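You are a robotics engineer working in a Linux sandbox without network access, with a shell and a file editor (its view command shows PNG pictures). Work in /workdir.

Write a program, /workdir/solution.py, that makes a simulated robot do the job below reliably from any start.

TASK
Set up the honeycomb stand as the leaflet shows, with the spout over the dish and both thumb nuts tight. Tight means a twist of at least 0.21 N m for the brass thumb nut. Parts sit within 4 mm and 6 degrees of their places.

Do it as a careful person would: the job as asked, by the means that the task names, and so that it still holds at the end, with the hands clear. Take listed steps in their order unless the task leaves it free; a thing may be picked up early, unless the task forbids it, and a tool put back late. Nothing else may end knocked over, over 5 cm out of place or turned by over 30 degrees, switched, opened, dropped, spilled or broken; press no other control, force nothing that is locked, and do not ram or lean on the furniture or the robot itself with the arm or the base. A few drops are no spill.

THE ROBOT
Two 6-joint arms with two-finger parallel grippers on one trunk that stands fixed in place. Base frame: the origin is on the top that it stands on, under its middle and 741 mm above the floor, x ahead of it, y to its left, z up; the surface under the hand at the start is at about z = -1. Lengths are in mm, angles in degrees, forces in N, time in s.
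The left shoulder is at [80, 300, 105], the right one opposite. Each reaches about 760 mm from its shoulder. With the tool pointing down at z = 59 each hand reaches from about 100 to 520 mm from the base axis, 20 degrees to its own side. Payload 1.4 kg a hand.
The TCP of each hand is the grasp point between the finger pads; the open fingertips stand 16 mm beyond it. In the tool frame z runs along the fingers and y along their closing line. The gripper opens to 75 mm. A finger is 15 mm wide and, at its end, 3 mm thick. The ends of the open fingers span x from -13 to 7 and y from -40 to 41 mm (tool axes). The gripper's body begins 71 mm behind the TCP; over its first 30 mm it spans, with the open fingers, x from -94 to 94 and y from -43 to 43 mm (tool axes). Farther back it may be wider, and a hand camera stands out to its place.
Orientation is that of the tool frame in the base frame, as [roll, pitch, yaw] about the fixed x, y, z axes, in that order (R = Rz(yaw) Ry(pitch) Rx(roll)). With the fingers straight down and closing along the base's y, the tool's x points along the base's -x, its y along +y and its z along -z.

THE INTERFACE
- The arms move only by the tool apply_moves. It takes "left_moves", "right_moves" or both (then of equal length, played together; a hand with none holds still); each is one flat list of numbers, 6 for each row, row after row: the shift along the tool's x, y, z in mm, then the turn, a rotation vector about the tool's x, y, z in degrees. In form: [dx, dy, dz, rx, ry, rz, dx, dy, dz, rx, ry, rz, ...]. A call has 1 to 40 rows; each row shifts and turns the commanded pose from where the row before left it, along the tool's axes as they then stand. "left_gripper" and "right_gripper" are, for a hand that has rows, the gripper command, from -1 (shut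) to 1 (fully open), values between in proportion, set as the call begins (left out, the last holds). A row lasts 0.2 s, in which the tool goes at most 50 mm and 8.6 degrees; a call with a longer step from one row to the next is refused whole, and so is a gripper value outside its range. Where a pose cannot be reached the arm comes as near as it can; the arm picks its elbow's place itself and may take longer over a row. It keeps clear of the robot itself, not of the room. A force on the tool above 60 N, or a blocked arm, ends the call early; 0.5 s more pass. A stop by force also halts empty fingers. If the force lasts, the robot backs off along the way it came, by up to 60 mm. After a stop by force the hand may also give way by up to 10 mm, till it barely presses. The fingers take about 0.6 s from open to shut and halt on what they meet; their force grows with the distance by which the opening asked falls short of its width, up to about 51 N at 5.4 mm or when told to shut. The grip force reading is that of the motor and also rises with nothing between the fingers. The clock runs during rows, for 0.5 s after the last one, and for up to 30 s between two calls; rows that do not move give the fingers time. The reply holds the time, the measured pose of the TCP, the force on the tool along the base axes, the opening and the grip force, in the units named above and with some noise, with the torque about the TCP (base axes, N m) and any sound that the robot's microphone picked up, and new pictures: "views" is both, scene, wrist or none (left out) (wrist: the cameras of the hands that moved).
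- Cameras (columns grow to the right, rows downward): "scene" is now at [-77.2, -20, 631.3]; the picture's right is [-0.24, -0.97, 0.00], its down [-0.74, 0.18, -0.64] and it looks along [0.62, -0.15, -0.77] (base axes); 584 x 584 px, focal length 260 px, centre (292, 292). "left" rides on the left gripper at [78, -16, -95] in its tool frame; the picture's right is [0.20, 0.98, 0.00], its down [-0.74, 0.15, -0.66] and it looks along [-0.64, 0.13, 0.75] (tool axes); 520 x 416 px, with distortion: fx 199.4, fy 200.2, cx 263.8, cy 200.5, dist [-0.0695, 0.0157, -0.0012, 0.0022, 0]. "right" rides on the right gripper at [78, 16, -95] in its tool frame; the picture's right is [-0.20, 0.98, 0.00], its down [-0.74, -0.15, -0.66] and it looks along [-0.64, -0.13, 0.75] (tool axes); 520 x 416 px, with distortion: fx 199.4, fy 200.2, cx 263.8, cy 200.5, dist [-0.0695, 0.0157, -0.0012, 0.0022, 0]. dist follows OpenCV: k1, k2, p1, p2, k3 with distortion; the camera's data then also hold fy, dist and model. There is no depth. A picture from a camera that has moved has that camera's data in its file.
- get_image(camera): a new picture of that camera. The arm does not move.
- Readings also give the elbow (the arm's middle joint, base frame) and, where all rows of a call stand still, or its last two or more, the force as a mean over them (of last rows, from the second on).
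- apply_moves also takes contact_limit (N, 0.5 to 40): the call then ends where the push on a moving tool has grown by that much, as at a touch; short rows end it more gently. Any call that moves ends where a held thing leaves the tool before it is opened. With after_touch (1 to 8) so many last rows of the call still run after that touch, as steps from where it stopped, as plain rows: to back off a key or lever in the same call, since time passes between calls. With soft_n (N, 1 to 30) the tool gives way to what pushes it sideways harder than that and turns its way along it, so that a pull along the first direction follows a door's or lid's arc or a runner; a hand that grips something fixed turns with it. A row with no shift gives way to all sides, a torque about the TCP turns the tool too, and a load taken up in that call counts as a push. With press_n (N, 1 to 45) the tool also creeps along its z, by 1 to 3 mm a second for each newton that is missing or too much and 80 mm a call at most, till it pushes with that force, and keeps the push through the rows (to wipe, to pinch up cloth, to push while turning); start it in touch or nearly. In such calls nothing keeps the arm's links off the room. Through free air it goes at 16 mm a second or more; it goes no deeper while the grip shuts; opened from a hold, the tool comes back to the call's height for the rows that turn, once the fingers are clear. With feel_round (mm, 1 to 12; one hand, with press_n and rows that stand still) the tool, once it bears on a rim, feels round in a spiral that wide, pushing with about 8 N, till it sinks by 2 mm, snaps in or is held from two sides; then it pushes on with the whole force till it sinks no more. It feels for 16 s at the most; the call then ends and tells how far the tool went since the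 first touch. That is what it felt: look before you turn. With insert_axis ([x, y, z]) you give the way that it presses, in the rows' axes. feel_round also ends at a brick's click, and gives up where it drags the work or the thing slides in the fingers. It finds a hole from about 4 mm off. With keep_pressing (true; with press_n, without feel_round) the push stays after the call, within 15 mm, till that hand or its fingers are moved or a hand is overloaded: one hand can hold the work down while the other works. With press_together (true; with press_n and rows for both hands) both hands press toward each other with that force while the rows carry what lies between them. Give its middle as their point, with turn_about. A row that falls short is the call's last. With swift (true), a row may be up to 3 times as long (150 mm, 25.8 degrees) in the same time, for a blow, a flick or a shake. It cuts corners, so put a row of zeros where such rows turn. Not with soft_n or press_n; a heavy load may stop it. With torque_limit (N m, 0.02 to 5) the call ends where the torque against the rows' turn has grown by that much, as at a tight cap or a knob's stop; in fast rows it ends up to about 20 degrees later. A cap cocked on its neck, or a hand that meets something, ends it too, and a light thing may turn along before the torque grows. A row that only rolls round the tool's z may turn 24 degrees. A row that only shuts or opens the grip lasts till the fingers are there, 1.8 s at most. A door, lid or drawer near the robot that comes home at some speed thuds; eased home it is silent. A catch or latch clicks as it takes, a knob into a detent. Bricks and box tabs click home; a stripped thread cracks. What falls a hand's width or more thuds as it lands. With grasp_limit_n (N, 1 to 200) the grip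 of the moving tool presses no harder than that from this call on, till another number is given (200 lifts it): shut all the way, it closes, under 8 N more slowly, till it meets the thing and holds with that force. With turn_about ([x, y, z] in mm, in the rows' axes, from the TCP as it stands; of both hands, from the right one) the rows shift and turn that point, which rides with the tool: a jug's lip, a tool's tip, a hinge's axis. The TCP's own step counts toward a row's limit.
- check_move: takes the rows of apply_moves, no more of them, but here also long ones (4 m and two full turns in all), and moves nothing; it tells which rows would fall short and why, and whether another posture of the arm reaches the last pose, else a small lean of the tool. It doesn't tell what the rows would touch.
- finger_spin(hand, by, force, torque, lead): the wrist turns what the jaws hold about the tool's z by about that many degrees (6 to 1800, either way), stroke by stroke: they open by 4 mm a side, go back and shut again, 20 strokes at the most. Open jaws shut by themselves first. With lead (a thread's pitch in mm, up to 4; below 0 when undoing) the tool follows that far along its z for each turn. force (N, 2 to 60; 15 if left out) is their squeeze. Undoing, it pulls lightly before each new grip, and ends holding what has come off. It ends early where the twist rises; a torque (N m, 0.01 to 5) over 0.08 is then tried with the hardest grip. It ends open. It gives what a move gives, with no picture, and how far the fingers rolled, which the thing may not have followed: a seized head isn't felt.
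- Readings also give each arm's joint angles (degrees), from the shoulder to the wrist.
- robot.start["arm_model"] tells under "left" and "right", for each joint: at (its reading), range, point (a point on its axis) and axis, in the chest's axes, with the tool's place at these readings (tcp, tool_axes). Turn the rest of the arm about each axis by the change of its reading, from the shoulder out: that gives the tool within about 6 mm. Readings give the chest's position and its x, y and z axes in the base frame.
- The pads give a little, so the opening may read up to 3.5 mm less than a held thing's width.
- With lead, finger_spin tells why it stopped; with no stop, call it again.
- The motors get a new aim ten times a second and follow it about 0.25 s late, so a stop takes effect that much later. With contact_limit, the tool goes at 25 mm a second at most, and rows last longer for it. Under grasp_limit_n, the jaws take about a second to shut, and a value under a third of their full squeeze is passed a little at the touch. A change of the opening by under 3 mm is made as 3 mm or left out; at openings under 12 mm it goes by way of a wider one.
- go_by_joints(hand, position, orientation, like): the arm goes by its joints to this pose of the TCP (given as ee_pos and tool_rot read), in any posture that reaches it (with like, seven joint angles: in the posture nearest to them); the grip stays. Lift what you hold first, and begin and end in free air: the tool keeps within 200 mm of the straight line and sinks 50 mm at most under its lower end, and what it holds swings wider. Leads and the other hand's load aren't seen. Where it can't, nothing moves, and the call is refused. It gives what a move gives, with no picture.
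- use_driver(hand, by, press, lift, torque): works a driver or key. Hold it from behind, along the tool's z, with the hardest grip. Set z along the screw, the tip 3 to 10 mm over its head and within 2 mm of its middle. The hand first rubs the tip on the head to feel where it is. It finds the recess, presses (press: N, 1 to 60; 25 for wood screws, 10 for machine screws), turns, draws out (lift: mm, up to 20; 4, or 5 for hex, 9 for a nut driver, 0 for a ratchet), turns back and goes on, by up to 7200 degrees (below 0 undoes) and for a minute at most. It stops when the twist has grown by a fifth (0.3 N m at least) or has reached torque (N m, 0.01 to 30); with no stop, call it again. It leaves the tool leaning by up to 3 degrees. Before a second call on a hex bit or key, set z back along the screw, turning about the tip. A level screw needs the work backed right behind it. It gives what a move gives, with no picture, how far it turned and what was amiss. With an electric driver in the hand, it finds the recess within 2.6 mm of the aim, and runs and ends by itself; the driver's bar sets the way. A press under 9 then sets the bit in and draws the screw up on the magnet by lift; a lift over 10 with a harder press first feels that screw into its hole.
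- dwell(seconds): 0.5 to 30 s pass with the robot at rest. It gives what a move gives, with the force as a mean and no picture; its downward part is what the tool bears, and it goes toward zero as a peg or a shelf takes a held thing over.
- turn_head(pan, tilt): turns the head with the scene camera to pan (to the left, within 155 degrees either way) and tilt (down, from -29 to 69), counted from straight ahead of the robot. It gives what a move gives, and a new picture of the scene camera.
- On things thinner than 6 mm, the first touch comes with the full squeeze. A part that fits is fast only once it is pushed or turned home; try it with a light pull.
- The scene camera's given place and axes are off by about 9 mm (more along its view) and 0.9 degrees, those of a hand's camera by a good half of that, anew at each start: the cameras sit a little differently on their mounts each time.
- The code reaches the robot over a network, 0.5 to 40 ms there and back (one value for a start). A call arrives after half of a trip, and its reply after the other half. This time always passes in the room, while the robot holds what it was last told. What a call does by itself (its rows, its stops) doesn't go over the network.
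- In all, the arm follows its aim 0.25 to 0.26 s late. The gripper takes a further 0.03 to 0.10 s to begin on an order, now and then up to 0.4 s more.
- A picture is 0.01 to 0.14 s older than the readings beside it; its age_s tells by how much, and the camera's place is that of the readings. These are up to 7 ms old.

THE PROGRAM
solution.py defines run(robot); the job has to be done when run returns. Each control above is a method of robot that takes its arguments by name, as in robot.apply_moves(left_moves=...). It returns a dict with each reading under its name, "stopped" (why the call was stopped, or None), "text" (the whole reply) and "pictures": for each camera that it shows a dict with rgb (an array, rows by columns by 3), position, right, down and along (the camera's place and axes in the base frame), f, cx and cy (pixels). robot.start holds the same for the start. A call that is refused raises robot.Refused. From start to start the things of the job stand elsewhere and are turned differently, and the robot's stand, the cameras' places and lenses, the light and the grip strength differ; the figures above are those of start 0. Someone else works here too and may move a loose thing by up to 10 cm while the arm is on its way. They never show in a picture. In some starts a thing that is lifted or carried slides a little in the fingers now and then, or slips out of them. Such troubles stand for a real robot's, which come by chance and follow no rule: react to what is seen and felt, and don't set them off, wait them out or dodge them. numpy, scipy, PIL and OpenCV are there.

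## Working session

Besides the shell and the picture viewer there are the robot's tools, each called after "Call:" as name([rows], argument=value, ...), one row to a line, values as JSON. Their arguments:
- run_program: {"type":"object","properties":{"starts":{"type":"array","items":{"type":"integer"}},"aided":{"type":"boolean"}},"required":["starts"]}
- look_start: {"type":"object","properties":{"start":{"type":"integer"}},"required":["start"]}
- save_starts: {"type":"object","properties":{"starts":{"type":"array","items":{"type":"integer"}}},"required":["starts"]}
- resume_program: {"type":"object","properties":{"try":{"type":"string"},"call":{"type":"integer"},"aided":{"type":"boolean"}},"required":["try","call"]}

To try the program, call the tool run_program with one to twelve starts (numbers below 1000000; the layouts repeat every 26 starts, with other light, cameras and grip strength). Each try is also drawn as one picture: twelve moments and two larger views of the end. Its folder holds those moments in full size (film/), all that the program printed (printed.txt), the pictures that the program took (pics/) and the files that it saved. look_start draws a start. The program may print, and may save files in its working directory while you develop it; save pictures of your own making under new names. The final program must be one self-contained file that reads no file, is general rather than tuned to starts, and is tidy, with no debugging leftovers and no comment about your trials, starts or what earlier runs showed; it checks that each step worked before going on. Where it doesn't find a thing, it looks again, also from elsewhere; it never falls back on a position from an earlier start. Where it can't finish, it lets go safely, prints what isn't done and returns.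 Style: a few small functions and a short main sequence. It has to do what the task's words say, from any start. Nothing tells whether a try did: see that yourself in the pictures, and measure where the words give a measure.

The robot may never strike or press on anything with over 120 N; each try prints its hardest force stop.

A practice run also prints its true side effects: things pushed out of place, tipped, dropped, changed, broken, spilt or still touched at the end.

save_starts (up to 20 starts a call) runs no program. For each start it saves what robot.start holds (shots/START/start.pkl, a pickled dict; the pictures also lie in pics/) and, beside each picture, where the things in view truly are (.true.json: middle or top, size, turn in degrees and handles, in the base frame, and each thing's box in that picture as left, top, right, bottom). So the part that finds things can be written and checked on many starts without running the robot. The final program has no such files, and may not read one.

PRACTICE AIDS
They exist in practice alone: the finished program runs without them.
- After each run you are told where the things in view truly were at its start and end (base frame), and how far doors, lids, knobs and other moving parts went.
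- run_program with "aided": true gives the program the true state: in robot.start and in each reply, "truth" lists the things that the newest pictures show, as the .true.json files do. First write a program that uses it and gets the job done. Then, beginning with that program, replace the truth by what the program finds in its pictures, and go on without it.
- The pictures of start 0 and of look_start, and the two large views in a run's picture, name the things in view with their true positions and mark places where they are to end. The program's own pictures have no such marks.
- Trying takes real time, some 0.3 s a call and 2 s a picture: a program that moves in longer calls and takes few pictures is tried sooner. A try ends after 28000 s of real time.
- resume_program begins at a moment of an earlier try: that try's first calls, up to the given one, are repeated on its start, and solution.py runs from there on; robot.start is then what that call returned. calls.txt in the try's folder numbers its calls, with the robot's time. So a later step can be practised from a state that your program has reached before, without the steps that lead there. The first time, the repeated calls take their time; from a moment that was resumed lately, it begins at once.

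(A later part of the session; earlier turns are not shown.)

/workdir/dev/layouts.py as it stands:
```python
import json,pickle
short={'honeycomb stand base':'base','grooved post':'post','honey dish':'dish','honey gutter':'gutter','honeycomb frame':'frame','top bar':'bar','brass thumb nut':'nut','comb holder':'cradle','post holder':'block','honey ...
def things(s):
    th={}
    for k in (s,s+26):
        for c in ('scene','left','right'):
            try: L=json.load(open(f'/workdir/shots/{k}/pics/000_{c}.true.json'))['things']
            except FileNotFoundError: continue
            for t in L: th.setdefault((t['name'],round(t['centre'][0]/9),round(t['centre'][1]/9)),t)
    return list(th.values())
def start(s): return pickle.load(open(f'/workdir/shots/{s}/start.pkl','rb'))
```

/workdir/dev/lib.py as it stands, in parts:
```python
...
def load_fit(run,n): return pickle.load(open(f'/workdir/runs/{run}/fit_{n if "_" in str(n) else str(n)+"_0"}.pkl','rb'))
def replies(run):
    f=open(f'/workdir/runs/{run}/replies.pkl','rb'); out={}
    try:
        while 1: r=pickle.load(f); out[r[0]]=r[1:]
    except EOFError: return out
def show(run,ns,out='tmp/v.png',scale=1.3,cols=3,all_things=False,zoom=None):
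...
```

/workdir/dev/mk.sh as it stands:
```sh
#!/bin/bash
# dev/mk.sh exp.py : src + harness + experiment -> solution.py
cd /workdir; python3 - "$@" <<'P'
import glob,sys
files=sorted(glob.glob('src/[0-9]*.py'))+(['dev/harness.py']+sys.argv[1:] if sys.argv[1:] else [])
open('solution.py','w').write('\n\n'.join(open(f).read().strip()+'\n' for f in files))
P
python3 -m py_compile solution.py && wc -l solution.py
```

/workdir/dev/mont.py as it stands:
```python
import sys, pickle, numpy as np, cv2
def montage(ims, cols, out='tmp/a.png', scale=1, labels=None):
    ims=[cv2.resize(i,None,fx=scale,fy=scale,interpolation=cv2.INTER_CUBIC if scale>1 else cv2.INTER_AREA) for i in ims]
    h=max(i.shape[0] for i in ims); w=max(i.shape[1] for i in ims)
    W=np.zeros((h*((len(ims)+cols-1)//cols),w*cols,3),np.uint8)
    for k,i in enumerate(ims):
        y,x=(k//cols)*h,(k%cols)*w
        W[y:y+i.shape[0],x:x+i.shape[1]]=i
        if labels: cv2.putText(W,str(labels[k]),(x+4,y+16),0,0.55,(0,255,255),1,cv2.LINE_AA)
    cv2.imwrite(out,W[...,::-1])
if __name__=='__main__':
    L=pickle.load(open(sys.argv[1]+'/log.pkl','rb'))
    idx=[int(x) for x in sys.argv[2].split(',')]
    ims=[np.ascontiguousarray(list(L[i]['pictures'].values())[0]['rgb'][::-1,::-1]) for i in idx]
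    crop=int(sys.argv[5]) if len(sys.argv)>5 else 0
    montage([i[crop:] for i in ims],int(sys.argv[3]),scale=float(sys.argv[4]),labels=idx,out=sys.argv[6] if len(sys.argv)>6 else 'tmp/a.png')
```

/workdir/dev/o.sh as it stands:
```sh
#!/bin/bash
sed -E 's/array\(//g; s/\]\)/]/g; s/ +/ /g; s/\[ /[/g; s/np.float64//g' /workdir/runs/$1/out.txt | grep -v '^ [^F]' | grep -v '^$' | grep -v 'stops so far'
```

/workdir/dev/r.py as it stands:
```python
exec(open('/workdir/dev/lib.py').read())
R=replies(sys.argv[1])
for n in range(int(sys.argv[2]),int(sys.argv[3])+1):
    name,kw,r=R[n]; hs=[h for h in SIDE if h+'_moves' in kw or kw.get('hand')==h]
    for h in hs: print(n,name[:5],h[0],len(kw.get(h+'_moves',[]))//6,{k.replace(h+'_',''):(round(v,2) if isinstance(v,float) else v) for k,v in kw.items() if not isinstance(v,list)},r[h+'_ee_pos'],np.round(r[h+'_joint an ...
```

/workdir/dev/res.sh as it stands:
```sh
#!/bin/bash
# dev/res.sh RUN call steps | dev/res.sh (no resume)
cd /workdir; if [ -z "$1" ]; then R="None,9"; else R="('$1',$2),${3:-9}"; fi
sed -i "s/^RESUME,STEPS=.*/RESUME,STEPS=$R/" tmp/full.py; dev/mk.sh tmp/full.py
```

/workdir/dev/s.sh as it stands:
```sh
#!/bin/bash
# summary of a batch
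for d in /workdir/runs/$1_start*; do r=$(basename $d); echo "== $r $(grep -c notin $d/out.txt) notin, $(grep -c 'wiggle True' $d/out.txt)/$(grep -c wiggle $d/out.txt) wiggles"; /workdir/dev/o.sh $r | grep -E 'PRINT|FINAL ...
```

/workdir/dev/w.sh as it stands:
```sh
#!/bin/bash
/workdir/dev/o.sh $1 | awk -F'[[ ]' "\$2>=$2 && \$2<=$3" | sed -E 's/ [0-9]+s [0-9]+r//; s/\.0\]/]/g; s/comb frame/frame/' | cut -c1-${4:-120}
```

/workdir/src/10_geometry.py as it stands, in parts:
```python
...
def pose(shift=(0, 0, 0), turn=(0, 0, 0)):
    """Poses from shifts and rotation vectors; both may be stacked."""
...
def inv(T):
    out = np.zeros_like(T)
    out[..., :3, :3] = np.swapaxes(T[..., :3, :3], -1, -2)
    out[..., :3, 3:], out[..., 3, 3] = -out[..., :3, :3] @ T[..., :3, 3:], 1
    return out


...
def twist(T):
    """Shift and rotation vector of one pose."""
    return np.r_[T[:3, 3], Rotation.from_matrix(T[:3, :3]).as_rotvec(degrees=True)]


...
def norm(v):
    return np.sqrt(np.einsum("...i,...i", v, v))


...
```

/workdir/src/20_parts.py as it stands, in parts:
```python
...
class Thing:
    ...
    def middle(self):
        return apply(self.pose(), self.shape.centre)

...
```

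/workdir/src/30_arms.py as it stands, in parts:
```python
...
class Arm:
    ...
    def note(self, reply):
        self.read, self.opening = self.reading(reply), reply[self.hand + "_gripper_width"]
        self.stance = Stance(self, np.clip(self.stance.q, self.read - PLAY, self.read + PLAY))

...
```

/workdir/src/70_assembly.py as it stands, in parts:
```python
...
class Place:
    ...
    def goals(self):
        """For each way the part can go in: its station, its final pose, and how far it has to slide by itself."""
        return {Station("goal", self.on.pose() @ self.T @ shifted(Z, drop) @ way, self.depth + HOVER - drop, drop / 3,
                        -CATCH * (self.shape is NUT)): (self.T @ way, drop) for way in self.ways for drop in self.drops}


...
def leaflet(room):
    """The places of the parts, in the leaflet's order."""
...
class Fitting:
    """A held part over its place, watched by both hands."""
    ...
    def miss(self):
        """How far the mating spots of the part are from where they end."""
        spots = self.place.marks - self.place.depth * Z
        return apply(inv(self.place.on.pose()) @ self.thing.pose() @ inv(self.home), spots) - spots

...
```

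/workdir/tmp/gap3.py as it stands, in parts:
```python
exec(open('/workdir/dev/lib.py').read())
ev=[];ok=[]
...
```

```bash
cd /workdir && dev/w.sh 028_start111 158 230 110 | grep -v wiggle; cat > tmp/tr.py <<'E'
exec(open('dev/lib.py').read())
run,n,a,b=sys.argv[1:5]; room,views,things,tr,res=load_fit(run,n); R=replies(run); t=things[0]; arm=t.on
place=min([p for p in leaflet(room) if p.shape is t.shape],key=lambda p:norm(p.middle()-t.middle()))
F=Fitting.__new__(Fitting); F.place,F.thing=place,t; F.home=min([h for h,d in place.goals().values()],key=lambda h:norm(twist(inv(place.on.pose()@h)@t.pose())[3:]))
for k in range(int(a),int(b)+1):
    name,kw,r=R[k]; arm.note(r); print(k,len(kw.get(arm.hand+'_moves',[]))//6,F.miss().mean(0).round(1),arm.read.round(1),r[arm.hand+'_force'])
E
python3 tmp/tr.py 028_start111 $(ls runs/028_start111 | grep -oE 'fit_16[0-9]_1' | sed s/fit_// | tail -1) 166 192
```

```text
[167] conf base 4 [1.2] [-0.9 0.8 -0] 0.1
[167] conf post 4 [0.9] [3.4 0.3 -1.4] 1.4
[173] settled [-1.0 0.2 25.2] [-111.7 29.5 139]y1t0 [109.5 29.6 114]y-179t0
[176] notin [-5.0 1.1 18] [-113.7 29.3 132]y1t1 [109.5 29.6 114]y-179t0 
[178] conf base 2 [1.1] [-0.1 0.7 -0] 0.0
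[178] conf post 2 [1.2] [-1.4 -0.3 1.3] 1.7
[181] settled [-0.2 0.5 22.4] [-113.4 26.3 136]y0t2 [109.5 29.6 114]y-179t0
[184] notin [-5.1 3.3 17.3] [-116.4 26.0 132]y0t2 [109.5 29.6 114]y-179t0 
[186] conf base 2 [1.1] [0.4 0.6 -0] 0.1
[186] conf post 2 [1.1] [0.1 -0.0 -0] 0.0
[188] settled [0.1 -1.0 22.4] [-113.3 25.3 136]y1t2 [109.5 29.6 114]y-179t0
[191] notin [-0.3 1.7 17.1] [-113.2 24.3 132]y0t2 [109.5 29.6 114]y-179t0 
[201] conf base 4 [1] [-1.0 0.1 -0] 0.2
[201] conf post 4 [0.9] [0.9 0.3 -1.6] 1.5
[205] settled [1.1 1.3 25] [-109.9 31.7 138]y1t1 [109.5 29.6 114]y-179t0
[208] notin [-1.5 2.9 17.8] [-111.0 32.6 132]y0t1 [109.5 29.6 114]y-179t0 
[210] conf base 2 [1] [0.5 -1.1 -0] 0.1
[210] conf post 2 [0.9] [-3.3 -0.4 1.7] 1.2
[216] settled [-1.4 -0.2 21.3] [-111.6 28.5 134]y-1t0 [109.5 29.6 114]y-179t0
[219] notin [-2.7 2.3 19] [-111.5 27.5 132]y-1t1 [109.5 29.6 114]y-179t0 
[221] conf base 2 [1] [0.5 0.4 -0] 0.1
[221] conf post 2 [0.9] [1.0 -0.0 0.2] 0.2
[225] settled [1.4 -1.8 22.9] [-108.6 28.8 134]y0t0 [109.5 29.6 114]y-179t0
[229] conf base 2 [1.1] [-1.0 -0.3 -0] 0.1
[229] conf post 2 [0.8] [0.3 0.1 -0.4] 0.5
[229] IN [-0.4 1.1 3.2] [-109.6 28.7 114]y0t1 [109.5 29.6 114]y-179t0 
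166 0 [ 1.1  0.4 30.6] [ 72.8  56.8 -52.6  38.9 -74.9  36.6] [-0.1, -0.3, -1.1]
167 0 [ 1.1  0.4 30.7] [ 72.8  56.8 -52.6  39.  -74.9  36.6] [-0.2, 0.1, -1.3]
168 3 [-1.   2.  21.5] [ 72.7  53.9 -43.8  29.2 -74.4  33. ] [0.1, 2.1, -1.6]
169 1 [ 0.1  0.9 23.6] [ 72.8  54.1 -45.   30.5 -74.   32.7] [-0.5, -7.2, -2.9]
170 1 [-0.4 -1.4 26. ] [ 72.7  54.  -45.7  31.9 -73.4  33.4] [0.5, 0.6, -0.7]
171 1 [ 0.8 -1.1 21.1] [ 72.5  53.9 -44.6  31.1 -73.3  33.3] [-1.0, -6.0, -3.0]
172 1 [ 0.7 -0.9 21.9] [ 72.6  53.8 -44.3  30.8 -73.4  33.2] [0.2, -1.8, -2.2]
173 1 [-1.   0.2 25.2] [ 72.7  54.9 -47.2  32.9 -73.9  33.9] [0.0, -1.4, -1.2]
174 3 [-2.5  0.2 19. ] [ 72.8  54.9 -45.8  31.3 -73.8  33.9] [0.6, 4.6, -0.2]
175 9 [-2.9  0.6 18.4] [ 72.7  54.3 -44.3  30.1 -74.   34.2] [-0.1, 5.0, 0.9]
176 9 [-5.   1.1 18. ] [ 72.8  54.3 -44.2  29.8 -74.2  34.8] [0.7, 5.0, 1.7]
177 4 [ 0.8  0.1 29.9] [ 72.8  54.9 -48.3  34.1 -74.2  33.8] [0.0, -1.0, -1.6]
178 1 [ 0.8  0.4 29.9] [ 72.8  54.8 -47.9  33.6 -74.2  33.6] [0.1, -0.9, -2.3]
179 3 [-5.2 -4.2 27.3] [ 72.6  58.5 -56.1  42.6 -73.5  39.3] [-1.4, -5.7, -2.5]
180 1 [-5.  -4.4 27.3] [ 72.6  58.4 -55.9  42.6 -73.5  39.5] [1.1, 5.6, -1.0]
181 1 [-4.  -4.5 23. ] [ 72.7  58.4 -55.1  42.2 -73.5  39.5] [0.4, 2.2, 0.0]
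182 4 [-7.3 -3.3 18.7] [ 72.7  57.5 -52.   39.1 -73.6  39.6] [0.5, 3.3, 1.9]
183 9 [-7.2 -3.6 18.6] [ 72.6  58.5 -54.2  41.  -73.7  40.2] [-1.1, 0.4, -0.6]
184 9 [-9.  -1.7 18. ] [ 72.9  57.4 -51.   37.5 -74.6  39.5] [-0.1, 5.4, 4.4]
185 4 [-3.5 -4.8 27.5] [ 72.7  59.3 -57.9  44.2 -73.9  39.4] [0.8, 3.6, -0.9]
186 1 [-3.6 -4.7 26.8] [ 72.7  59.6 -58.4  44.5 -73.8  39.5] [0.3, 0.5, -0.7]
187 2 [-3.4 -6.3 19.1] [ 72.8  58.2 -54.1  42.  -73.3  39.9] [0.2, -5.0, -2.3]
188 2 [-4.2 -6.7 23. ] [ 72.7  57.9 -54.2  41.7 -73.   39.2] [1.2, 0.0, -1.7]
189 4 [-4.5 -6.4 18.6] [ 72.9  57.  -51.4  39.4 -73.1  39.1] [0.0, -5.1, -1.6]
190 9 [-5.1 -7.  19.2] [ 72.9  56.3 -50.1  38.3 -72.8  38.8] [-1.0, -3.6, -0.4]
191 9 [-4.7 -3.9 17.6] [ 72.9  56.3 -49.3  37.4 -74.   39.2] [0.4, -5.0, 0.2]
192 4 [-3.6 -6.5 30.9] [ 72.8  58.5 -57.2  44.  -73.4  39.2] [-0.6, 0.6, -1.9]
```

```bash
cd /workdir && dev/res.sh && (nohup sh -c 'while true; do free -m | awk "/Mem/{print \$3}"; sleep 10; done' > tmp/free.txt 2>&1 &)
```

```text
1781 solution.py
```

Call:
run_program(starts=[107,108,109,110,114,117,118,119,120,121,122,125], aided=true)

```text
start 107: the program ran to its end; ended at 1565 s after 619 calls; force stops 0; side effects: none; picture: runs/029_start107/film.png
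truly, at the start (base frame, mm): honeycomb stand base middle [307.0, -211.0, 13.0], turned -100.0 degrees; grooved post middle [151.0, 37.0, 100.0], turned 2.0 degrees; grooved post middle [119.0, -25.0, 100.0], turned 2.0 degrees; honey dish middle [222.0, -515.0, 13.0], turned 128.0 degrees; honey gutter middle [440.0, -524.0, 7.0], turned -104.0 degrees; honeycomb frame middle [412.0, 122.0, 52.0], turned -101.0 degrees; top bar middle [317.0, -606.0, 2.0], turned -96.0 degrees; brass thumb nut middle [166.0, -93.0, 4.0], turned 161.0 degrees; brass thumb nut middle [300.0, -419.0, 4.0], turned 140.0 degrees; comb holder middle [412.0, 122.0, 7.0], turned -101.0 degrees; post holder middle [291.0, 96.0, 10.0], turned -90.0 degrees; honeycomb stand leaflet middle [628.0, -156.0, 128.0], turned -89.0 degrees
truly, at the end (base frame, mm): honeycomb stand base middle [307.0, -211.0, 13.0], turned -100.0 degrees; grooved post middle [355.0, -108.0, 109.0], turned -101.0 degrees; grooved post middle [317.0, -324.0, 109.0], turned 80.0 degrees; honey dish middle [267.0, -203.0, 40.0], turned -157.0 degrees; honey gutter middle [316.0, -213.0, 81.0], turned -100.0 degrees; honeycomb frame middle [336.0, -217.0, 142.0], turned -100.0 degrees; top bar middle [335.0, -217.0, 200.0], turned 80.0 degrees; brass thumb nut middle [355.0, -104.0, 214.0], turned 164.0 degrees; brass thumb nut middle [316.0, -328.0, 214.0], turned 69.0 degrees

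start 108: the program ran to its end; ended at 1671 s after 659 calls; force stops 0; side effects: none; picture: runs/029_start108/film.png
truly, at the start (base frame, mm): honeycomb stand base middle [310.0, 244.0, 12.0], turned 169.0 degrees; grooved post middle [142.0, 604.0, 100.0], turned -105.0 degrees; grooved post middle [105.0, 482.0, 100.0], turned -16.0 degrees; honey dish middle [39.0, 106.0, 13.0], turned -122.0 degrees; honey gutter middle [508.0, -142.0, 6.0], turned 71.0 degrees; honeycomb frame middle [435.0, 516.0, 51.0], turned -83.0 degrees; top bar middle [246.0, -117.0, 1.0], turned 50.0 degrees; brass thumb nut middle [200.0, 65.0, 3.0], turned -47.0 degrees; brass thumb nut middle [338.0, 51.0, 3.0], turned -172.0 degrees; honeycomb stand leaflet middle [605.0, 253.0, 128.0], turned -95.0 degrees; comb holder middle [435.0, 516.0, 6.0], turned -83.0 degrees; post holder middle [282.0, 512.0, 9.0], turned -93.0 degrees
truly, at the end (base frame, mm): honeycomb stand base middle [309.0, 244.0, 12.0], turned 168.0 degrees; grooved post middle [411.0, 194.0, 109.0], turned 168.0 degrees; grooved post middle [196.0, 238.0, 109.0], turned -12.0 degrees; honey gutter middle [307.0, 237.0, 81.0], turned 169.0 degrees; honeycomb frame middle [304.0, 216.0, 142.0], turned 169.0 degrees; top bar middle [304.0, 216.0, 200.0], turned 169.0 degrees; brass thumb nut middle [193.0, 238.0, 214.0], turned -68.0 degrees; brass thumb nut middle [414.0, 193.0, 214.0], turned -172.0 degrees; post holder middle [282.0, 512.0, 9.0], turned -93.0 degrees; comb holder middle [435.0, 516.0, 6.0], turned -83.0 degrees

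start 109: the program ran to its end; ended at 1565 s after 620 calls; force stops 0; side effects: none; picture: runs/029_start109/film.png
truly, at the start (base frame, mm): honeycomb stand base middle [319.0, -240.0, 15.0], turned 13.0 degrees; grooved post middle [92.0, -31.0, 103.0], turned -72.0 degrees; grooved post middle [206.0, 24.0, 103.0], turned 140.0 degrees; honey dish middle [187.0, -638.0, 15.0], turned -50.0 degrees; honey gutter middle [422.0, -507.0, 9.0], turned -100.0 degrees; honeycomb frame middle [454.0, 8.0, 54.0], turned -102.0 degrees; top bar middle [318.0, -594.0, 4.0], turned -91.0 degrees; brass thumb nut middle [191.0, -482.0, 6.0], turned 127.0 degrees; post holder middle [316.0, 104.0, 12.0], turned -96.0 degrees; honeycomb stand leaflet middle [630.0, -222.0, 131.0], turned -96.0 degrees; comb holder middle [454.0, 8.0, 9.0], turned -102.0 degrees
truly, at the end (base frame, mm): honeycomb stand base middle [319.0, -240.0, 15.0], turned 13.0 degrees; grooved post middle [205.0, -236.0, 112.0], turned 12.0 degrees; grooved post middle [419.0, -187.0, 112.0], turned -167.0 degrees; honey gutter middle [317.0, -232.0, 84.0], turned 13.0 degrees; honeycomb frame middle [313.0, -212.0, 145.0], turned -167.0 degrees; top bar middle [312.0, -211.0, 203.0], turned 13.0 degrees; brass thumb nut middle [202.0, -237.0, 217.0], turned 124.0 degrees; brass thumb nut middle [423.0, -186.0, 217.0], turned 172.0 degrees

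start 110: the program ran to its end; ended at 1818 s after 705 calls; force stops 0; side effects: none; picture: runs/029_start110/film.png
truly, at the start (base frame, mm): honeycomb stand base middle [367.0, 262.0, 8.0], turned -97.0 degrees; grooved post middle [369.0, 529.0, 95.0], turned 44.0 degrees; grooved post middle [281.0, 662.0, 95.0], turned -79.0 degrees; honey dish middle [207.0, -104.0, 8.0], turned -93.0 degrees; honey gutter middle [500.0, -158.0, 2.0], turned 103.0 degrees; honeycomb frame middle [498.0, 550.0, 47.0], turned -91.0 degrees; top bar middle [199.0, 47.0, -3.0], turned -180.0 degrees; brass thumb nut middle [233.0, 239.0, -1.0], turned -115.0 degrees; brass thumb nut middle [360.0, -231.0, -1.0], turned 132.0 degrees; honeycomb stand leaflet middle [642.0, 196.0, 123.0], turned -91.0 degrees; comb holder middle [498.0, 550.0, 2.0], turned -91.0 degrees; post holder middle [254.0, 571.0, 5.0], turned -91.0 degrees
truly, at the end (base frame, mm): honeycomb stand base middle [367.0, 262.0, 8.0], turned -97.0 degrees; grooved post middle [382.0, 149.0, 104.0], turned 82.0 degrees; grooved post middle [409.0, 367.0, 104.0], turned -98.0 degrees; honey dish middle [327.0, 267.0, 35.0], turned -22.0 degrees; honey gutter middle [375.0, 261.0, 77.0], turned -97.0 degrees; honeycomb frame middle [395.0, 258.0, 138.0], turned 83.0 degrees; top bar middle [397.0, 258.0, 196.0], turned -97.0 degrees; brass thumb nut middle [410.0, 370.0, 210.0], turned -171.0 degrees; brass thumb nut middle [381.0, 145.0, 210.0], turned -167.0 degrees; post holder middle [254.0, 571.0, 5.0], turned -91.0 degrees; comb holder middle [498.0, 550.0, 2.0], turned -91.0 degrees

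start 114: the program ran to its end; ended at 1901 s after 756 calls; force stops 0; side effects: none; picture: runs/029_start114/film.png
truly, at the start (base frame, mm): honeycomb stand base middle [257.0, 110.0, 12.0], turned 5.0 degrees; grooved post middle [273.0, 520.0, 99.0], turned -52.0 degrees; grooved post middle [448.0, 180.0, 99.0], turned 23.0 degrees; honey dish middle [220.0, -210.0, 12.0], turned -170.0 degrees; honey gutter middle [557.0, -210.0, 6.0], turned -152.0 degrees; honeycomb frame middle [435.0, 373.0, 51.0], turned -75.0 degrees; top bar middle [372.0, -229.0, 1.0], turned -87.0 degrees; brass thumb nut middle [372.0, -49.0, 3.0], turned -8.0 degrees; brass thumb nut middle [238.0, -49.0, 3.0], turned 161.0 degrees; comb holder middle [435.0, 373.0, 6.0], turned -75.0 degrees; post holder middle [266.0, 395.0, 35.0], turned -85.0 degrees; honeycomb stand leaflet middle [641.0, 115.0, 127.0], turned -83.0 degrees
truly, at the end (base frame, mm): honeycomb stand base middle [257.0, 110.0, 12.0], turned 5.0 degrees; grooved post middle [145.0, 129.0, 108.0], turned 4.0 degrees; grooved post middle [364.0, 148.0, 108.0], turned -175.0 degrees; honey dish middle [261.0, 69.0, 39.0], turned -151.0 degrees; honey gutter middle [257.0, 118.0, 80.0], turned 5.0 degrees; honeycomb frame middle [255.0, 139.0, 141.0], turned 5.0 degrees; top bar middle [256.0, 139.0, 199.0], turned 5.0 degrees; brass thumb nut middle [368.0, 148.0, 213.0], turned 10.0 degrees; brass thumb nut middle [141.0, 129.0, 213.0], turned 70.0 degrees; post holder middle [266.0, 395.0, 35.0], turned -85.0 degrees

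start 117: the program ran to its end; ended at 2962 s after 1050 calls; force stops 0; side effects: none; picture: runs/029_start117/film.png
truly, at the start (base frame, mm): honeycomb stand base middle [270.0, 117.0, 15.0], turned 92.0 degrees; grooved post middle [182.0, 337.0, 103.0], turned -15.0 degrees; grooved post middle [364.0, 342.0, 103.0], turned -149.0 degrees; honey dish middle [299.0, -268.0, 15.0], turned 28.0 degrees; honey gutter middle [526.0, -202.0, 9.0], turned -168.0 degrees; honeycomb frame middle [448.0, 435.0, 54.0], turned -79.0 degrees; top bar middle [374.0, -215.0, 4.0], turned -88.0 degrees; brass thumb nut middle [421.0, -391.0, 6.0], turned -4.0 degrees; brass thumb nut middle [226.0, -83.0, 6.0], turned 175.0 degrees; post holder middle [278.0, 384.0, 12.0], turned -86.0 degrees; comb holder middle [448.0, 435.0, 9.0], turned -79.0 degrees
truly, at the end (base frame, mm): honeycomb stand base middle [270.0, 117.0, 15.0], turned 92.0 degrees; grooved post middle [237.0, 226.0, 112.0], turned -88.0 degrees; grooved post middle [244.0, 6.0, 112.0], turned 92.0 degrees; honey dish middle [311.0, 119.0, 42.0], turned 100.0 degrees; honey gutter middle [388.0, -254.0, 9.0], turned -35.0 degrees; honeycomb frame middle [448.0, 435.0, 54.0], turned -79.0 degrees; top bar middle [461.0, -188.0, 4.0], turned -58.0 degrees; brass thumb nut middle [421.0, -391.0, 6.0], turned -4.0 degrees; brass thumb nut middle [226.0, -83.0, 6.0], turned 175.0 degrees; post holder middle [278.0, 384.0, 12.0], turned -86.0 degrees; comb holder middle [448.0, 435.0, 9.0], turned -79.0 degrees

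start 118: the program ran to its end; ended at 1933 s after 736 calls; force stops 0; side effects: none; picture: runs/029_start118/film.png
truly, at the start (base frame, mm): honeycomb stand base middle [339.0, 140.0, 15.0], turned -173.0 degrees; grooved post middle [172.0, 372.0, 103.0], turned 176.0 degrees; grooved post middle [555.0, 390.0, 103.0], turned 83.0 degrees; honey dish middle [94.0, -83.0, 15.0], turned 60.0 degrees; honey gutter middle [560.0, -221.0, 9.0], turned -10.0 degrees; honeycomb frame middle [396.0, 393.0, 54.0], turned -99.0 degrees; top bar middle [277.0, -276.0, 4.0], turned -90.0 degrees; brass thumb nut middle [367.0, -14.0, 6.0], turned 63.0 degrees; brass thumb nut middle [385.0, -116.0, 6.0], turned 10.0 degrees; comb holder middle [396.0, 393.0, 9.0], turned -99.0 degrees; post holder middle [274.0, 364.0, 12.0], turned -86.0 degrees; honeycomb stand leaflet middle [615.0, 126.0, 131.0], turned -89.0 degrees
truly, at the end (base frame, mm): honeycomb stand base middle [339.0, 140.0, 15.0], turned -173.0 degrees; grooved post middle [233.0, 98.0, 112.0], turned 6.0 degrees; grooved post middle [451.0, 123.0, 112.0], turned -174.0 degrees; honey dish middle [334.0, 180.0, 42.0], turned 123.0 degrees; honey gutter middle [340.0, 131.0, 84.0], turned -173.0 degrees; honeycomb frame middle [343.0, 110.0, 145.0], turned -173.0 degrees; top bar middle [342.0, 111.0, 203.0], turned 7.0 degrees; brass thumb nut middle [229.0, 98.0, 217.0], turned 7.0 degrees; brass thumb nut middle [455.0, 124.0, 217.0], turned -48.0 degrees; post holder middle [274.0, 364.0, 12.0], turned -86.0 degrees

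start 119: the program ran to its end; ended at 1883 s after 734 calls; force stops 0; side effects: none; picture: runs/029_start119/film.png
truly, at the start (base frame, mm): honeycomb stand base middle [233.0, -57.0, 14.0], turned -127.0 degrees; grooved post middle [215.0, 170.0, 102.0], turned 169.0 degrees; grooved post middle [374.0, 347.0, 102.0], turned -164.0 degrees; honey dish middle [175.0, -425.0, 14.0], turned -116.0 degrees; honey gutter middle [531.0, -444.0, 8.0], turned -169.0 degrees; honeycomb frame middle [481.0, 225.0, 53.0], turned -89.0 degrees; top bar middle [324.0, -383.0, 3.0], turned -72.0 degrees; brass thumb nut middle [218.0, -274.0, 5.0], turned -77.0 degrees; brass thumb nut middle [414.0, -183.0, 5.0], turned 66.0 degrees; post holder middle [333.0, 210.0, 11.0], turned -95.0 degrees; comb holder middle [481.0, 225.0, 8.0], turned -89.0 degrees; honeycomb stand leaflet middle [645.0, -17.0, 130.0], turned -91.0 degrees
truly, at the end (base frame, mm): honeycomb stand base middle [234.0, -57.0, 14.0], turned -128.0 degrees; grooved post middle [190.0, -162.0, 111.0], turned 52.0 degrees; grooved post middle [324.0, 12.0, 111.0], turned -129.0 degrees; honey dish middle [201.0, -31.0, 41.0], turned -28.0 degrees; honey gutter middle [239.0, -62.0, 83.0], turned -128.0 degrees; honeycomb frame middle [257.0, -76.0, 144.0], turned -128.0 degrees; top bar middle [257.0, -74.0, 202.0], turned 53.0 degrees; brass thumb nut middle [187.0, -165.0, 216.0], turned -115.0 degrees; brass thumb nut middle [327.0, 15.0, 216.0], turned 136.0 degrees

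start 120: the program ran to its end; ended at 1658 s after 653 calls; force stops 0; side effects: none; picture: runs/029_start120/film.png
truly, at the start (base frame, mm): honeycomb stand base middle [395.0, 205.0, 17.0], turned -78.0 degrees; grooved post middle [558.0, 480.0, 104.0], turned -162.0 degrees; grooved post middle [234.0, 187.0, 104.0], turned 89.0 degrees; honey dish middle [273.0, -111.0, 17.0], turned 87.0 degrees; honey gutter middle [485.0, -233.0, 11.0], turned -112.0 degrees; honeycomb frame middle [459.0, 510.0, 56.0], turned -90.0 degrees; top bar middle [357.0, -119.0, 6.0], turned -96.0 degrees; brass thumb nut middle [131.0, 52.0, 8.0], turned -69.0 degrees; brass thumb nut middle [244.0, -11.0, 8.0], turned -55.0 degrees; post holder middle [307.0, 495.0, 14.0], turned -92.0 degrees; comb holder middle [459.0, 510.0, 11.0], turned -90.0 degrees; honeycomb stand leaflet middle [632.0, 189.0, 132.0], turned -93.0 degrees
truly, at the end (base frame, mm): honeycomb stand base middle [395.0, 205.0, 17.0], turned -78.0 degrees; grooved post middle [401.0, 319.0, 113.0], turned -79.0 degrees; grooved post middle [446.0, 104.0, 113.0], turned 102.0 degrees; honey dish middle [356.0, 197.0, 44.0], turned 105.0 degrees; honey gutter middle [403.0, 207.0, 85.0], turned -78.0 degrees; honeycomb frame middle [424.0, 211.0, 146.0], turned 102.0 degrees; top bar middle [423.0, 212.0, 204.0], turned 102.0 degrees; brass thumb nut middle [401.0, 323.0, 218.0], turned -84.0 degrees; brass thumb nut middle [446.0, 100.0, 218.0], turned -99.0 degrees; post holder middle [307.0, 495.0, 14.0], turned -92.0 degrees; comb holder middle [459.0, 510.0, 11.0], turned -90.0 degrees

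start 121: the program ran to its end; ended at 1810 s after 683 calls; force stops 0; side effects: none; picture: runs/029_start121/film.png
truly, at the start (base frame, mm): honeycomb stand base middle [227.0, 42.0, 14.0], turned 134.0 degrees; grooved post middle [433.0, 29.0, 102.0], turned 119.0 degrees; grooved post middle [346.0, 354.0, 102.0], turned -2.0 degrees; honey dish middle [242.0, -186.0, 15.0], turned 14.0 degrees; honey gutter middle [531.0, -333.0, 8.0], turned -85.0 degrees; honeycomb frame middle [458.0, 295.0, 53.0], turned -85.0 degrees; top bar middle [347.0, -314.0, 3.0], turned -91.0 degrees; brass thumb nut middle [487.0, -57.0, 5.0], turned -97.0 degrees; brass thumb nut middle [488.0, -123.0, 5.0], turned 127.0 degrees; comb holder middle [458.0, 295.0, 8.0], turned -85.0 degrees; post holder middle [275.0, 306.0, 37.0], turned -84.0 degrees; honeycomb stand leaflet middle [648.0, 51.0, 130.0], turned -83.0 degrees
truly, at the end (base frame, mm): honeycomb stand base middle [227.0, 42.0, 14.0], turned 134.0 degrees; grooved post middle [129.0, 100.0, 111.0], turned -46.0 degrees; grooved post middle [283.0, -57.0, 111.0], turned 133.0 degrees; honey gutter middle [221.0, 37.0, 83.0], turned 134.0 degrees; honeycomb frame middle [206.0, 22.0, 144.0], turned -46.0 degrees; top bar middle [206.0, 22.0, 202.0], turned -45.0 degrees; brass thumb nut middle [127.0, 103.0, 216.0], turned -99.0 degrees; brass thumb nut middle [286.0, -60.0, 216.0], turned 49.0 degrees; post holder middle [275.0, 306.0, 37.0], turned -84.0 degrees

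start 122: the program ran to its end; ended at 1703 s after 671 calls; force stops 0; side effects: none; picture: runs/029_start122/film.png
truly, at the start (base frame, mm): honeycomb stand base middle [290.0, 113.0, 16.0], turned 151.0 degrees; grooved post middle [496.0, 233.0, 104.0], turned 165.0 degrees; grooved post middle [362.0, 312.0, 104.0], turned -59.0 degrees; honey dish middle [219.0, -147.0, 16.0], turned 77.0 degrees; honey gutter middle [549.0, -205.0, 10.0], turned 107.0 degrees; honeycomb frame middle [445.0, 424.0, 55.0], turned -83.0 degrees; top bar middle [377.0, -282.0, 5.0], turned 98.0 degrees; brass thumb nut middle [503.0, 66.0, 7.0], turned -86.0 degrees; brass thumb nut middle [252.0, -340.0, 7.0], turned -26.0 degrees; post holder middle [289.0, 403.0, 13.0], turned -85.0 degrees; comb holder middle [445.0, 424.0, 10.0], turned -83.0 degrees
truly, at the end (base frame, mm): honeycomb stand base middle [290.0, 113.0, 16.0], turned 151.0 degrees; grooved post middle [372.0, 35.0, 113.0], turned 151.0 degrees; grooved post middle [180.0, 140.0, 113.0], turned -29.0 degrees; honey gutter middle [286.0, 106.0, 85.0], turned 151.0 degrees; honeycomb frame middle [276.0, 87.0, 146.0], turned 151.0 degrees; top bar middle [275.0, 87.0, 204.0], turned -28.0 degrees; brass thumb nut middle [375.0, 33.0, 218.0], turned -64.0 degrees; brass thumb nut middle [176.0, 141.0, 218.0], turned 154.0 degrees; post holder middle [289.0, 403.0, 13.0], turned -85.0 degrees; comb holder middle [445.0, 424.0, 10.0], turned -83.0 degrees

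start 125: the program ran to its end; ended at 1138 s after 396 calls; force stops 0; side effects: none; picture: runs/029_start125/film.png
truly, at the start (base frame, mm): honeycomb stand base middle [291.0, -58.0, 12.0], turned 9.0 degrees; grooved post middle [182.0, 121.0, 100.0], turned 19.0 degrees; grooved post middle [222.0, 358.0, 100.0], turned -51.0 degrees; honey dish middle [285.0, -362.0, 12.0], turned 21.0 degrees; honey gutter middle [509.0, -430.0, 6.0], turned -79.0 degrees; honeycomb frame middle [505.0, 201.0, 51.0], turned -101.0 degrees; top bar middle [390.0, -370.0, 1.0], turned -85.0 degrees; brass thumb nut middle [144.0, -283.0, 3.0], turned -162.0 degrees; brass thumb nut middle [134.0, -202.0, 3.0], turned 34.0 degrees; post holder middle [353.0, 258.0, 9.0], turned -94.0 degrees; comb holder middle [505.0, 201.0, 6.0], turned -101.0 degrees; honeycomb stand leaflet middle [665.0, -44.0, 128.0], turned -96.0 degrees
truly, at the end (base frame, mm): honeycomb stand base middle [291.0, -58.0, 12.0], turned 9.0 degrees; grooved post middle [395.0, -12.0, 109.0], turned -171.0 degrees; grooved post middle [178.0, -45.0, 109.0], turned 9.0 degrees; honey dish middle [296.0, -98.0, 39.0], turned 83.0 degrees; honey gutter middle [289.0, -50.0, 81.0], turned 8.0 degrees; honeycomb frame middle [565.0, 198.0, 23.0], turned -99.0 degrees; top bar middle [390.0, -370.0, 1.0], turned -85.0 degrees; brass thumb nut middle [144.0, -283.0, 3.0], turned -162.0 degrees; brass thumb nut middle [134.0, -202.0, 3.0], turned 34.0 degrees
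```

```bash
cd /workdir; pkill -f 'free -m'; sort -n tmp/free.txt | tail -1; dev/s.sh 029 130 | grep -v FINAL; dev/w.sh 029_start117 150 420 130
```

```text
3085
== 029_start107 1 notin, 2/3 wiggles
== 029_start108 3 notin, 3/3 wiggles
== 029_start109 2 notin, 0/0 wiggles
[165 454s] PRINT gutter: stopped in row 16 (right hand): the held thing left the tool
[217 597s] found gutter [397.1 -465.5 11] up1
== 029_start110 1 notin, 4/4 wiggles
[149 475s] PRINT post: the post is not where it was
[201 618s] found post [282.9 664.8 104.5] up1
== 029_start114 4 notin, 1/1 wiggles
[199 544s] PRINT post: out of reach
[256 691s] PRINT gutter: the gutter is not where it was
[308 838s] found gutter [507.1 -187.7 11] up1
== 029_start117 0 notin, 0/1 wiggles
[213 618s] PRINT gutter: the fingers did not get hold of it
[268 768s] found gutter [232.2 -215 10.8] up1
[277 799s] PRINT gutter: the fingers did not get hold of it
[332 949s] found gutter [244.5 -218.7 10.6] up1
[341 980s] PRINT gutter: the fingers did not get hold of it
[396 1130s] found gutter [255.3 -222.6 10.4] up1
[405 1161s] PRINT gutter: the fingers did not get hold of it
[460 1311s] found gutter [270.1 -227.7 10.2] up1
[469 1342s] PRINT gutter: the fingers did not get hold of it
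[524 1492s] found gutter [284.2 -231.1 10.1] up1
[533 1522s] PRINT gutter: the fingers did not get hold of it
[588 1671s] found gutter [297 -233.7 10] up1
[597 1701s] PRINT gutter: the fingers did not get hold of it
[652 1851s] found gutter [298.5 -229.1 10.9] up1
[661 1880s] PRINT gutter: the fingers did not get hold of it
[716 2030s] found gutter [309.5 -231.1 10.9] up1
[725 2059s] PRINT gutter: the fingers did not get hold of it
[780 2209s] found gutter [321.9 -233.8 10.9] up1
[789 2238s] PRINT gutter: the fingers did not get hold of it
[844 2387s] found gutter [334.2 -235.9 11] up1
[853 2417s] PRINT gutter: the fingers did not get hold of it
[908 2566s] found gutter [345.4 -237 11] up1
[917 2596s] PRINT gutter: the fingers did not get hold of it
[972 2745s] found gutter [357.3 -241.6 11] up1
[981 2774s] PRINT gutter: the fingers did not get hold of it
[1036 2923s] found gutter [367.6 -245.6 11] up1
[1045 2951s] PRINT gutter: the fingers did not get hold of it
[1049 2961s] PRINT Not done (too many mishaps): gutter, comb frame, top bar, thumb nut, thumb nut
== 029_start118 0 notin, 1/1 wiggles
[59 206s] PRINT dish: the dish is not where it was
[112 357s] found dish [152.1 -143 17.1] up1
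[151 487s] TEXT left hand out of reach,  (row 11: the arm would meet the robot's body; short by 4 mm and 1 degrees)
[152 488s] PRINT post: out of reach
[187 576s] PRINT post: no free path
== 029_start119 0 notin, 1/1 wiggles
[265 697s] PRINT comb frame: stopped in row 7 (right hand): the held thing left the tool
[318 848s] found comb frame [165 197.4 49.9] up1
[544 1384s] PRINT thumb nut: stopped in row 6 (right hand): the held thing left the tool
[596 1532s] found thumb nut [411.8 -184.7 8] up1
== 029_start120 1 notin, 3/3 wiggles
[271 722s] PRINT comb frame: no free path
== 029_start121 0 notin, 0/0 wiggles
[81 272s] PRINT dish: the dish is not where it was
[206 647s] PRINT gutter: the gutter is not where it was
[259 802s] found gutter [180.6 -187.6 11] up1
== 029_start122 1 notin, 0/0 wiggles
[472 1200s] PRINT thumb nut: stopped in row 12 (right hand): the held thing left the tool
[524 1346s] found thumb nut [346.9 -196.3 8] up1
== 029_start125 1 notin, 1/2 wiggles
[246 671s] PRINT comb frame: stopped in row 7 (right hand): the held thing left the tool
[299 822s] found comb frame [0 0 -950] up1
[346 937s] found comb frame [-0.7 1.9 -950] up1
[393 1072s] found comb frame [-0 -1.5 -950] up1
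[393 1072s] PRINT comb frame: no way to grasp it and bring it there
[395 1119s] PRINT comb frame: no way to grasp it and bring it there
[395 1119s] PRINT comb frame: no way to grasp it and bring it there
[395 1119s] PRINT comb frame: no way to grasp it and bring it there
[395 1119s] PRINT comb frame: no way to grasp it and bring it there
[395 1119s] PRINT comb frame: no way to grasp it and bring it there
[395 1119s] PRINT comb frame: no way to grasp it and bring it there
[395 1119s] PRINT comb frame: no way to grasp it and bring it there
[395 1119s] PRINT comb frame: no way to grasp it and bring it there
[395 1119s] PRINT comb frame: no way to grasp it and bring it there
[395 1119s] PRINT comb frame: no way to grasp it and bring it there
[395 1119s] PRINT comb frame: no way to grasp it and bring it there
[395 1119s] PRINT comb frame: no way to grasp it and bring it there
[395 1119s] PRINT Not done (too many mishaps): comb frame, top bar, thumb nut, thumb nut
[151] conf post 1 [1] [-0.2 1.1 0] 0.5
[158] conf post 1 [1.2] [0.0 -0.4 -3.1] 0.9
[158] took left 45.6 [-1.2 -0.1 147.1]
[167] conf base 4 [1.3] [1.5 0.3 -0] 0.9
[167] conf post 4 [1] [-0.4 0.1 0.3] 0.3
[169] settled [0.2 -0.1 23] [110.1 29.2 114]y-180t0 [-110.1 28.9 131]y-1t0
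[173] wiggle False [0.5 0.3 5.3] [110.1 29.2 114]y-180t0 [-108.0 29.8 114]y-1t1
[174] conf base 2 [1.3] [0.1 -1.1 -0] 0.0
[174] conf post 2 [0.8] [1.4 0.1 3.3] 1.4
[174] IN [-0.2 -0.2 2.6] [110.1 29.2 114]y-180t0 [-108.0 29.8 114]y-1t1 
[178] insp 2 0.9 [-0.3 -0.2 2.1 0.0 0.1 -0.1] [110.1 29.2 114]y-180t0 [-110.0 29.9 114]y0t0
[178] checkpoint gutter
[183] conf gutter 1 [1.2] [-3.1 -2.6 0] 0.2
[190] conf gutter 1 [1.1] [-1.9 -0.4 3.7] 0.7
[190] took right 1.9 [-16.4 -39.0 25.6]
[203] conf gutter 2 [1] [2.6 1.9 -0] 0.4
[203] put down
[208] conf gutter 1 [0.9] [1.7 2.4 -0] 0.0
[213] PRINT gutter: the fingers did not get hold of it
[268] found gutter [232.2 -215.0 10.8] up1
[268] checkpoint gutter
[272] conf gutter 1 [0.9] [0.4 2.4 -0] 0.3
[277] PRINT gutter: the fingers did not get hold of it
[332] found gutter [244.5 -218.7 10.6] up1
[332] checkpoint gutter
[336] conf gutter 1 [1] [0.8 2.3 -0] 0.3
[341] PRINT gutter: the fingers did not get hold of it
[396] found gutter [255.3 -222.6 10.4] up1
[396] checkpoint gutter
[400] conf gutter 1 [0.9] [0.3 2.7 -0] 0.4
[405] PRINT gutter: the fingers did not get hold of it
```

```bash
cd /workdir && python3 dev/r.py 029_start117 270 279 | cut -c1-190; ls runs/029_start117/fit_2*; python3 - <<'E'
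exec(open('dev/lib.py').read())
show('029_start117',['272_0','336_0'],all_things=True,scale=1.2)
room,views,things,tr,res=load_fit('029_start117','272_0'); R=replies('029_start117'); arm=views[0].arm; t=things[0]
print([ (k['name'],k['centre'],k['yaw']) for k in tr if 'gutter' in k['name']], t.middle())
for n in range(272,278):
    arm.note(R[n][2]); G=inv(t.pose())@arm.pose(); print(n,G[:3,3],G[:3,2],G[:3,1],arm.read)
E
```

```text
270 apply r 13 {} [290.0, -173.1, 149.9] [16, -13, 0, 112, 69, 85, 82] F [0.9, -0.4, 0.9] w 74.6 0.0  
271 apply r 12 {'gripper': -0.31} [223.9, -162.6, 54.0] [48, -15, 0, 134, 55, 115, 76] F [0.1, -0.2, 0.2] w 26.2 0.1  
272 apply r 1 {'views': 'wrist'} [224.4, -163.0, 54.1] [48, -15, 0, 133, 55, 115, 76] F [-0.5, -0.3, -0.2] w 26.2 0.1  
273 apply r 4 {} [232.9, -167.4, 31.6] [47, -12, 0, 137, 49, 116, 73] F [0.0, 0.2, -0.1] w 26.2 0.1  
274 apply r 3 {} [239.6, -172.0, 20.9] [45, -11, 0, 139, 45, 116, 71] F [-0.5, 1.5, 3.5] w 26.2 0.6  
275 apply r 2 {} [245.6, -172.5, 20.3] [44, -11, 0, 139, 43, 116, 70] F [-3.3, 1.2, 12.7] w 26.4 0.7  
276 apply r 1 {'grasp_limit_n': 200, 'gripper': -1.0} [247.8, -174.2, 20.0] [44, -11, 0, 139, 43, 117, 69] F [0.1, 0.8, 10.1] w 9.5 55.1  
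277 apply r 2 {} [247.8, -174.2, 20.0] [44, -11, 0, 139, 43, 117, 69] F [-1.8, 1.1, 10.4] w 9.5 54.7  
278 apply r 2 {} [248.8, -177.4, 21.9] [44, -11, 0, 139, 44, 118, 69] F [0.6, 1.2, 3.3] w 6.6 54.5  
279 apply r 1 {'gripper': -0.45} [248.1, -175.0, 21.7] [44, -11, 0, 139, 43, 117, 69] F [0.7, -0.1, 0.5] w 20.4 0.1  
runs/029_start117/fit_203_0.pkl
runs/029_start117/fit_208_0.pkl
runs/029_start117/fit_272_0.pkl
[('honey gutter', [230.0, -212.0, 9.0], -27.0)] [ 232.8  -212.52   10.75]
272 [-27.02  44.51  65.11] [ 0.49  0.02 -0.87] [0.01 1.   0.03] [ 48.51 -15.06  43.42  55.31 -25.27  75.84]
273 [-17.68  45.15  42.8 ] [ 0.5   0.01 -0.87] [-0.    1.    0.01] [ 46.64 -12.43  46.96  48.67 -25.89  73.34]
274 [-9.24 44.15 32.27] [ 0.5   0.01 -0.86] [-0.01  1.    0.01] [ 44.63 -11.25  48.76  44.73 -25.85  70.86]
275 [-3.64 46.33 31.89] [ 0.51  0.02 -0.86] [-0.01  1.    0.02] [ 43.54 -11.11  48.91  43.12 -25.86  69.5 ]
276 [-0.94 45.86 31.71] [ 0.52  0.01 -0.85] [-0.01  1.    0.01] [ 43.5  -10.83  48.9   42.84 -26.71  69.11]
277 [-0.94 45.86 31.71] [ 0.52  0.01 -0.85] [-0.01  1.    0.01] [ 43.5  -10.83  48.9   42.84 -26.71  69.11]
```

View /workdir/tmp/v.png

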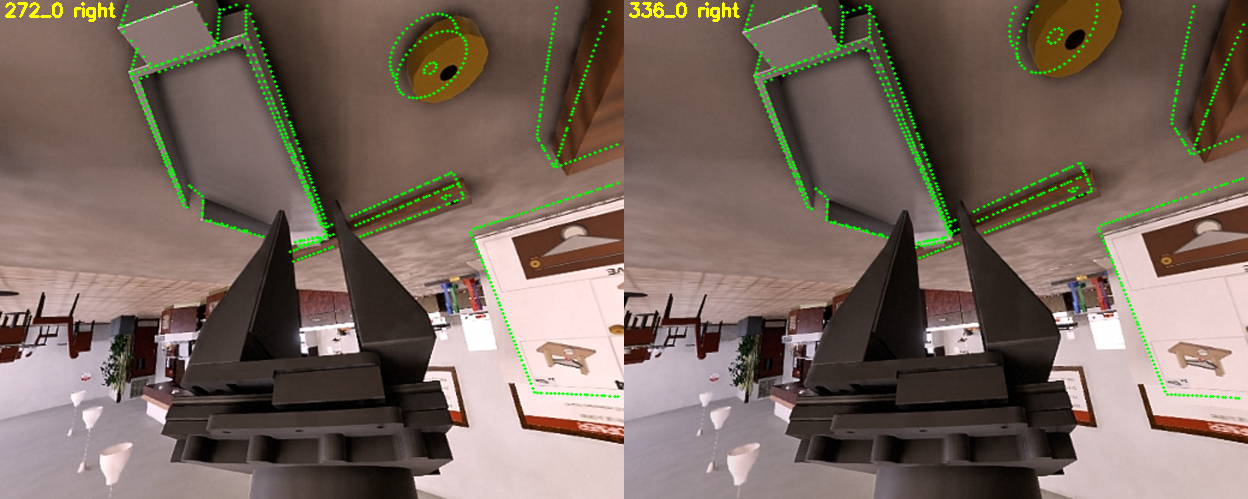

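```bash
cd /workdir && grep -hE 'took (left|right) [0-9]\.[0-9] \[[-0-9.]+ [34][0-9]\.' runs/0[12]*/out.txt | sed -E 's/\[[0-9]+ [0-9]+s [0-9]+r\] +took//' | tr '\n' ';'; echo; grep -c 'did not get hold' runs/0[12]*/out.txt | grep -v ':0'; python3 - <<'E'
exec(open('dev/lib.py').read())
R=replies('029_start117')
for n in (211,275,339,403,467,531,595,659,723,787,851,915,979,1043):
    print(n,[(R[k][2]['right_ee_pos'][2],R[k][2]['right_force'][2],R[k][2]['right_gripper_width']) for k in (n-1,n,n+1,n+2)],R[n][2]['right_tool_rot'])
E
ls runs/029_start117/pics | sed -n 60,75p
```

```text
 right 1.9 [4.9 42.2 34.7]; left 1.8 [-44.2 42.2 21.0]; right 2.2 [1.9 42.5 30.9]; right 1.8 [-10.5 42.2 33.0]; left 1.6 [11.0 42.1 31.8]; right 1.6 [-78.6 42.8 30.4]; right 1.9 [1.3 42.1 30.1]; right 1.8 [32.7 42.4 33.1]; right 1.8 [-9.0 42.4 31.4]; left 1.6 [8.3 42.1 32.4]; right 1.9 [4.7 41.4 32.2]; left 1.4 [10.1 41.8 32.4]; right 1.8 [-77.8 42.2 32.2]; right 1.9 [0.2 42.0 31.3]; right 1.5 [-10.7 42.1 31.2]; right 1.7 [72.8 41.6 30.7]; left 1.6 [-59.6 44.8 32.0]; left 2.1 [-44.7 42.7 24.2]; right 2.2 [2.1 42.4 34.9]; right 1.5 [-11.5 42.0 31.2]; right 2.0 [-72.8 41.1 28.9]; right 1.8 [-7.0 43.4 15.4]; right 2.2 [-1.5 42.2 29.6]; right 2.2 [5.9 43.1 22.5]; right 2.0 [-6.4 42.0 20.7]; right 2.1 [4.3 41.0 32.8];
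runs/010_start7/out.txt:2
runs/010_start9/out.txt:2
runs/023_start0/out.txt:1
runs/023_start8/out.txt:7
runs/029_start117/out.txt:14
211 [(21.1, 3.3, 25.8), (20.1, 11.5, 26.0), (20.2, 10.8, 10.5), (20.2, 10.9, 10.5)] [-179.5, 27.8, 152.2]
275 [(20.9, 3.5, 26.2), (20.3, 12.7, 26.4), (20.0, 10.1, 9.5), (20.0, 10.4, 9.5)] [-179.8, 27.3, 152.0]
339 [(20.7, 2.4, 26.5), (19.8, 12.1, 26.7), (19.9, 9.4, 10.2), (19.9, 10.1, 10.0)] [-179.4, 27.3, 152.2]
403 [(20.6, 1.4, 26.4), (19.9, 8.6, 26.4), (20.2, 10.1, 8.3), (20.2, 11.0, 8.3)] [180.0, 28.3, 151.2]
467 [(20.7, 0.9, 26.2), (19.9, 9.0, 26.2), (19.9, 9.7, 8.8), (19.9, 9.8, 8.8)] [179.3, 28.0, 150.9]
531 [(20.7, 3.2, 26.4), (20.0, 8.4, 26.4), (20.1, 8.1, 8.7), (20.1, 7.7, 8.7)] [179.2, 27.7, 150.5]
595 [(20.6, 1.2, 25.7), (20.0, 6.4, 25.7), (19.9, 8.3, 8.5), (19.9, 7.6, 8.5)] [179.5, 27.7, 150.3]
659 [(20.5, 2.4, 25.8), (20.1, 5.9, 25.8), (20.0, 5.6, 7.5), (20.0, 6.3, 7.3)] [179.5, 28.3, 149.6]
723 [(20.8, 0.3, 26.0), (20.2, 7.2, 26.0), (19.9, 6.1, 6.0), (19.9, 7.0, 6.0)] [178.8, 27.7, 148.1]
787 [(20.4, 0.9, 26.2), (20.0, 6.4, 26.2), (20.0, 7.7, 7.0), (20.0, 6.6, 7.0)] [179.6, 28.2, 147.7]
851 [(20.4, 5.6, 26.5), (20.1, 6.1, 26.5), (20.5, 6.4, 7.7), (20.5, 5.9, 7.5)] [179.0, 27.7, 146.6]
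915 [(20.2, 2.2, 26.5), (20.0, 5.5, 26.5), (20.0, 5.1, 7.7), (20.0, 5.0, 7.7)] [179.2, 28.4, 146.3]
979 [(20.5, 1.0, 26.4), (20.1, 4.6, 26.4), (20.0, 5.5, 7.1), (20.0, 6.2, 7.1)] [179.1, 27.7, 144.9]
1043 [(20.6, 1.5, 26.4), (20.0, 5.4, 26.4), (20.1, 4.7, 6.1), (20.1, 5.2, 6.1)] [179.1, 28.3, 144.2]
089_right.png
092_right.json
092_right.png
094_left.json
094_left.png
098_left.json
098_left.png
1001_right.json
1001_right.png
1003_right.json
1003_right.png
1005_right.json
1005_right.png
1007_right.json
1007_right.png
1010_right.json
```

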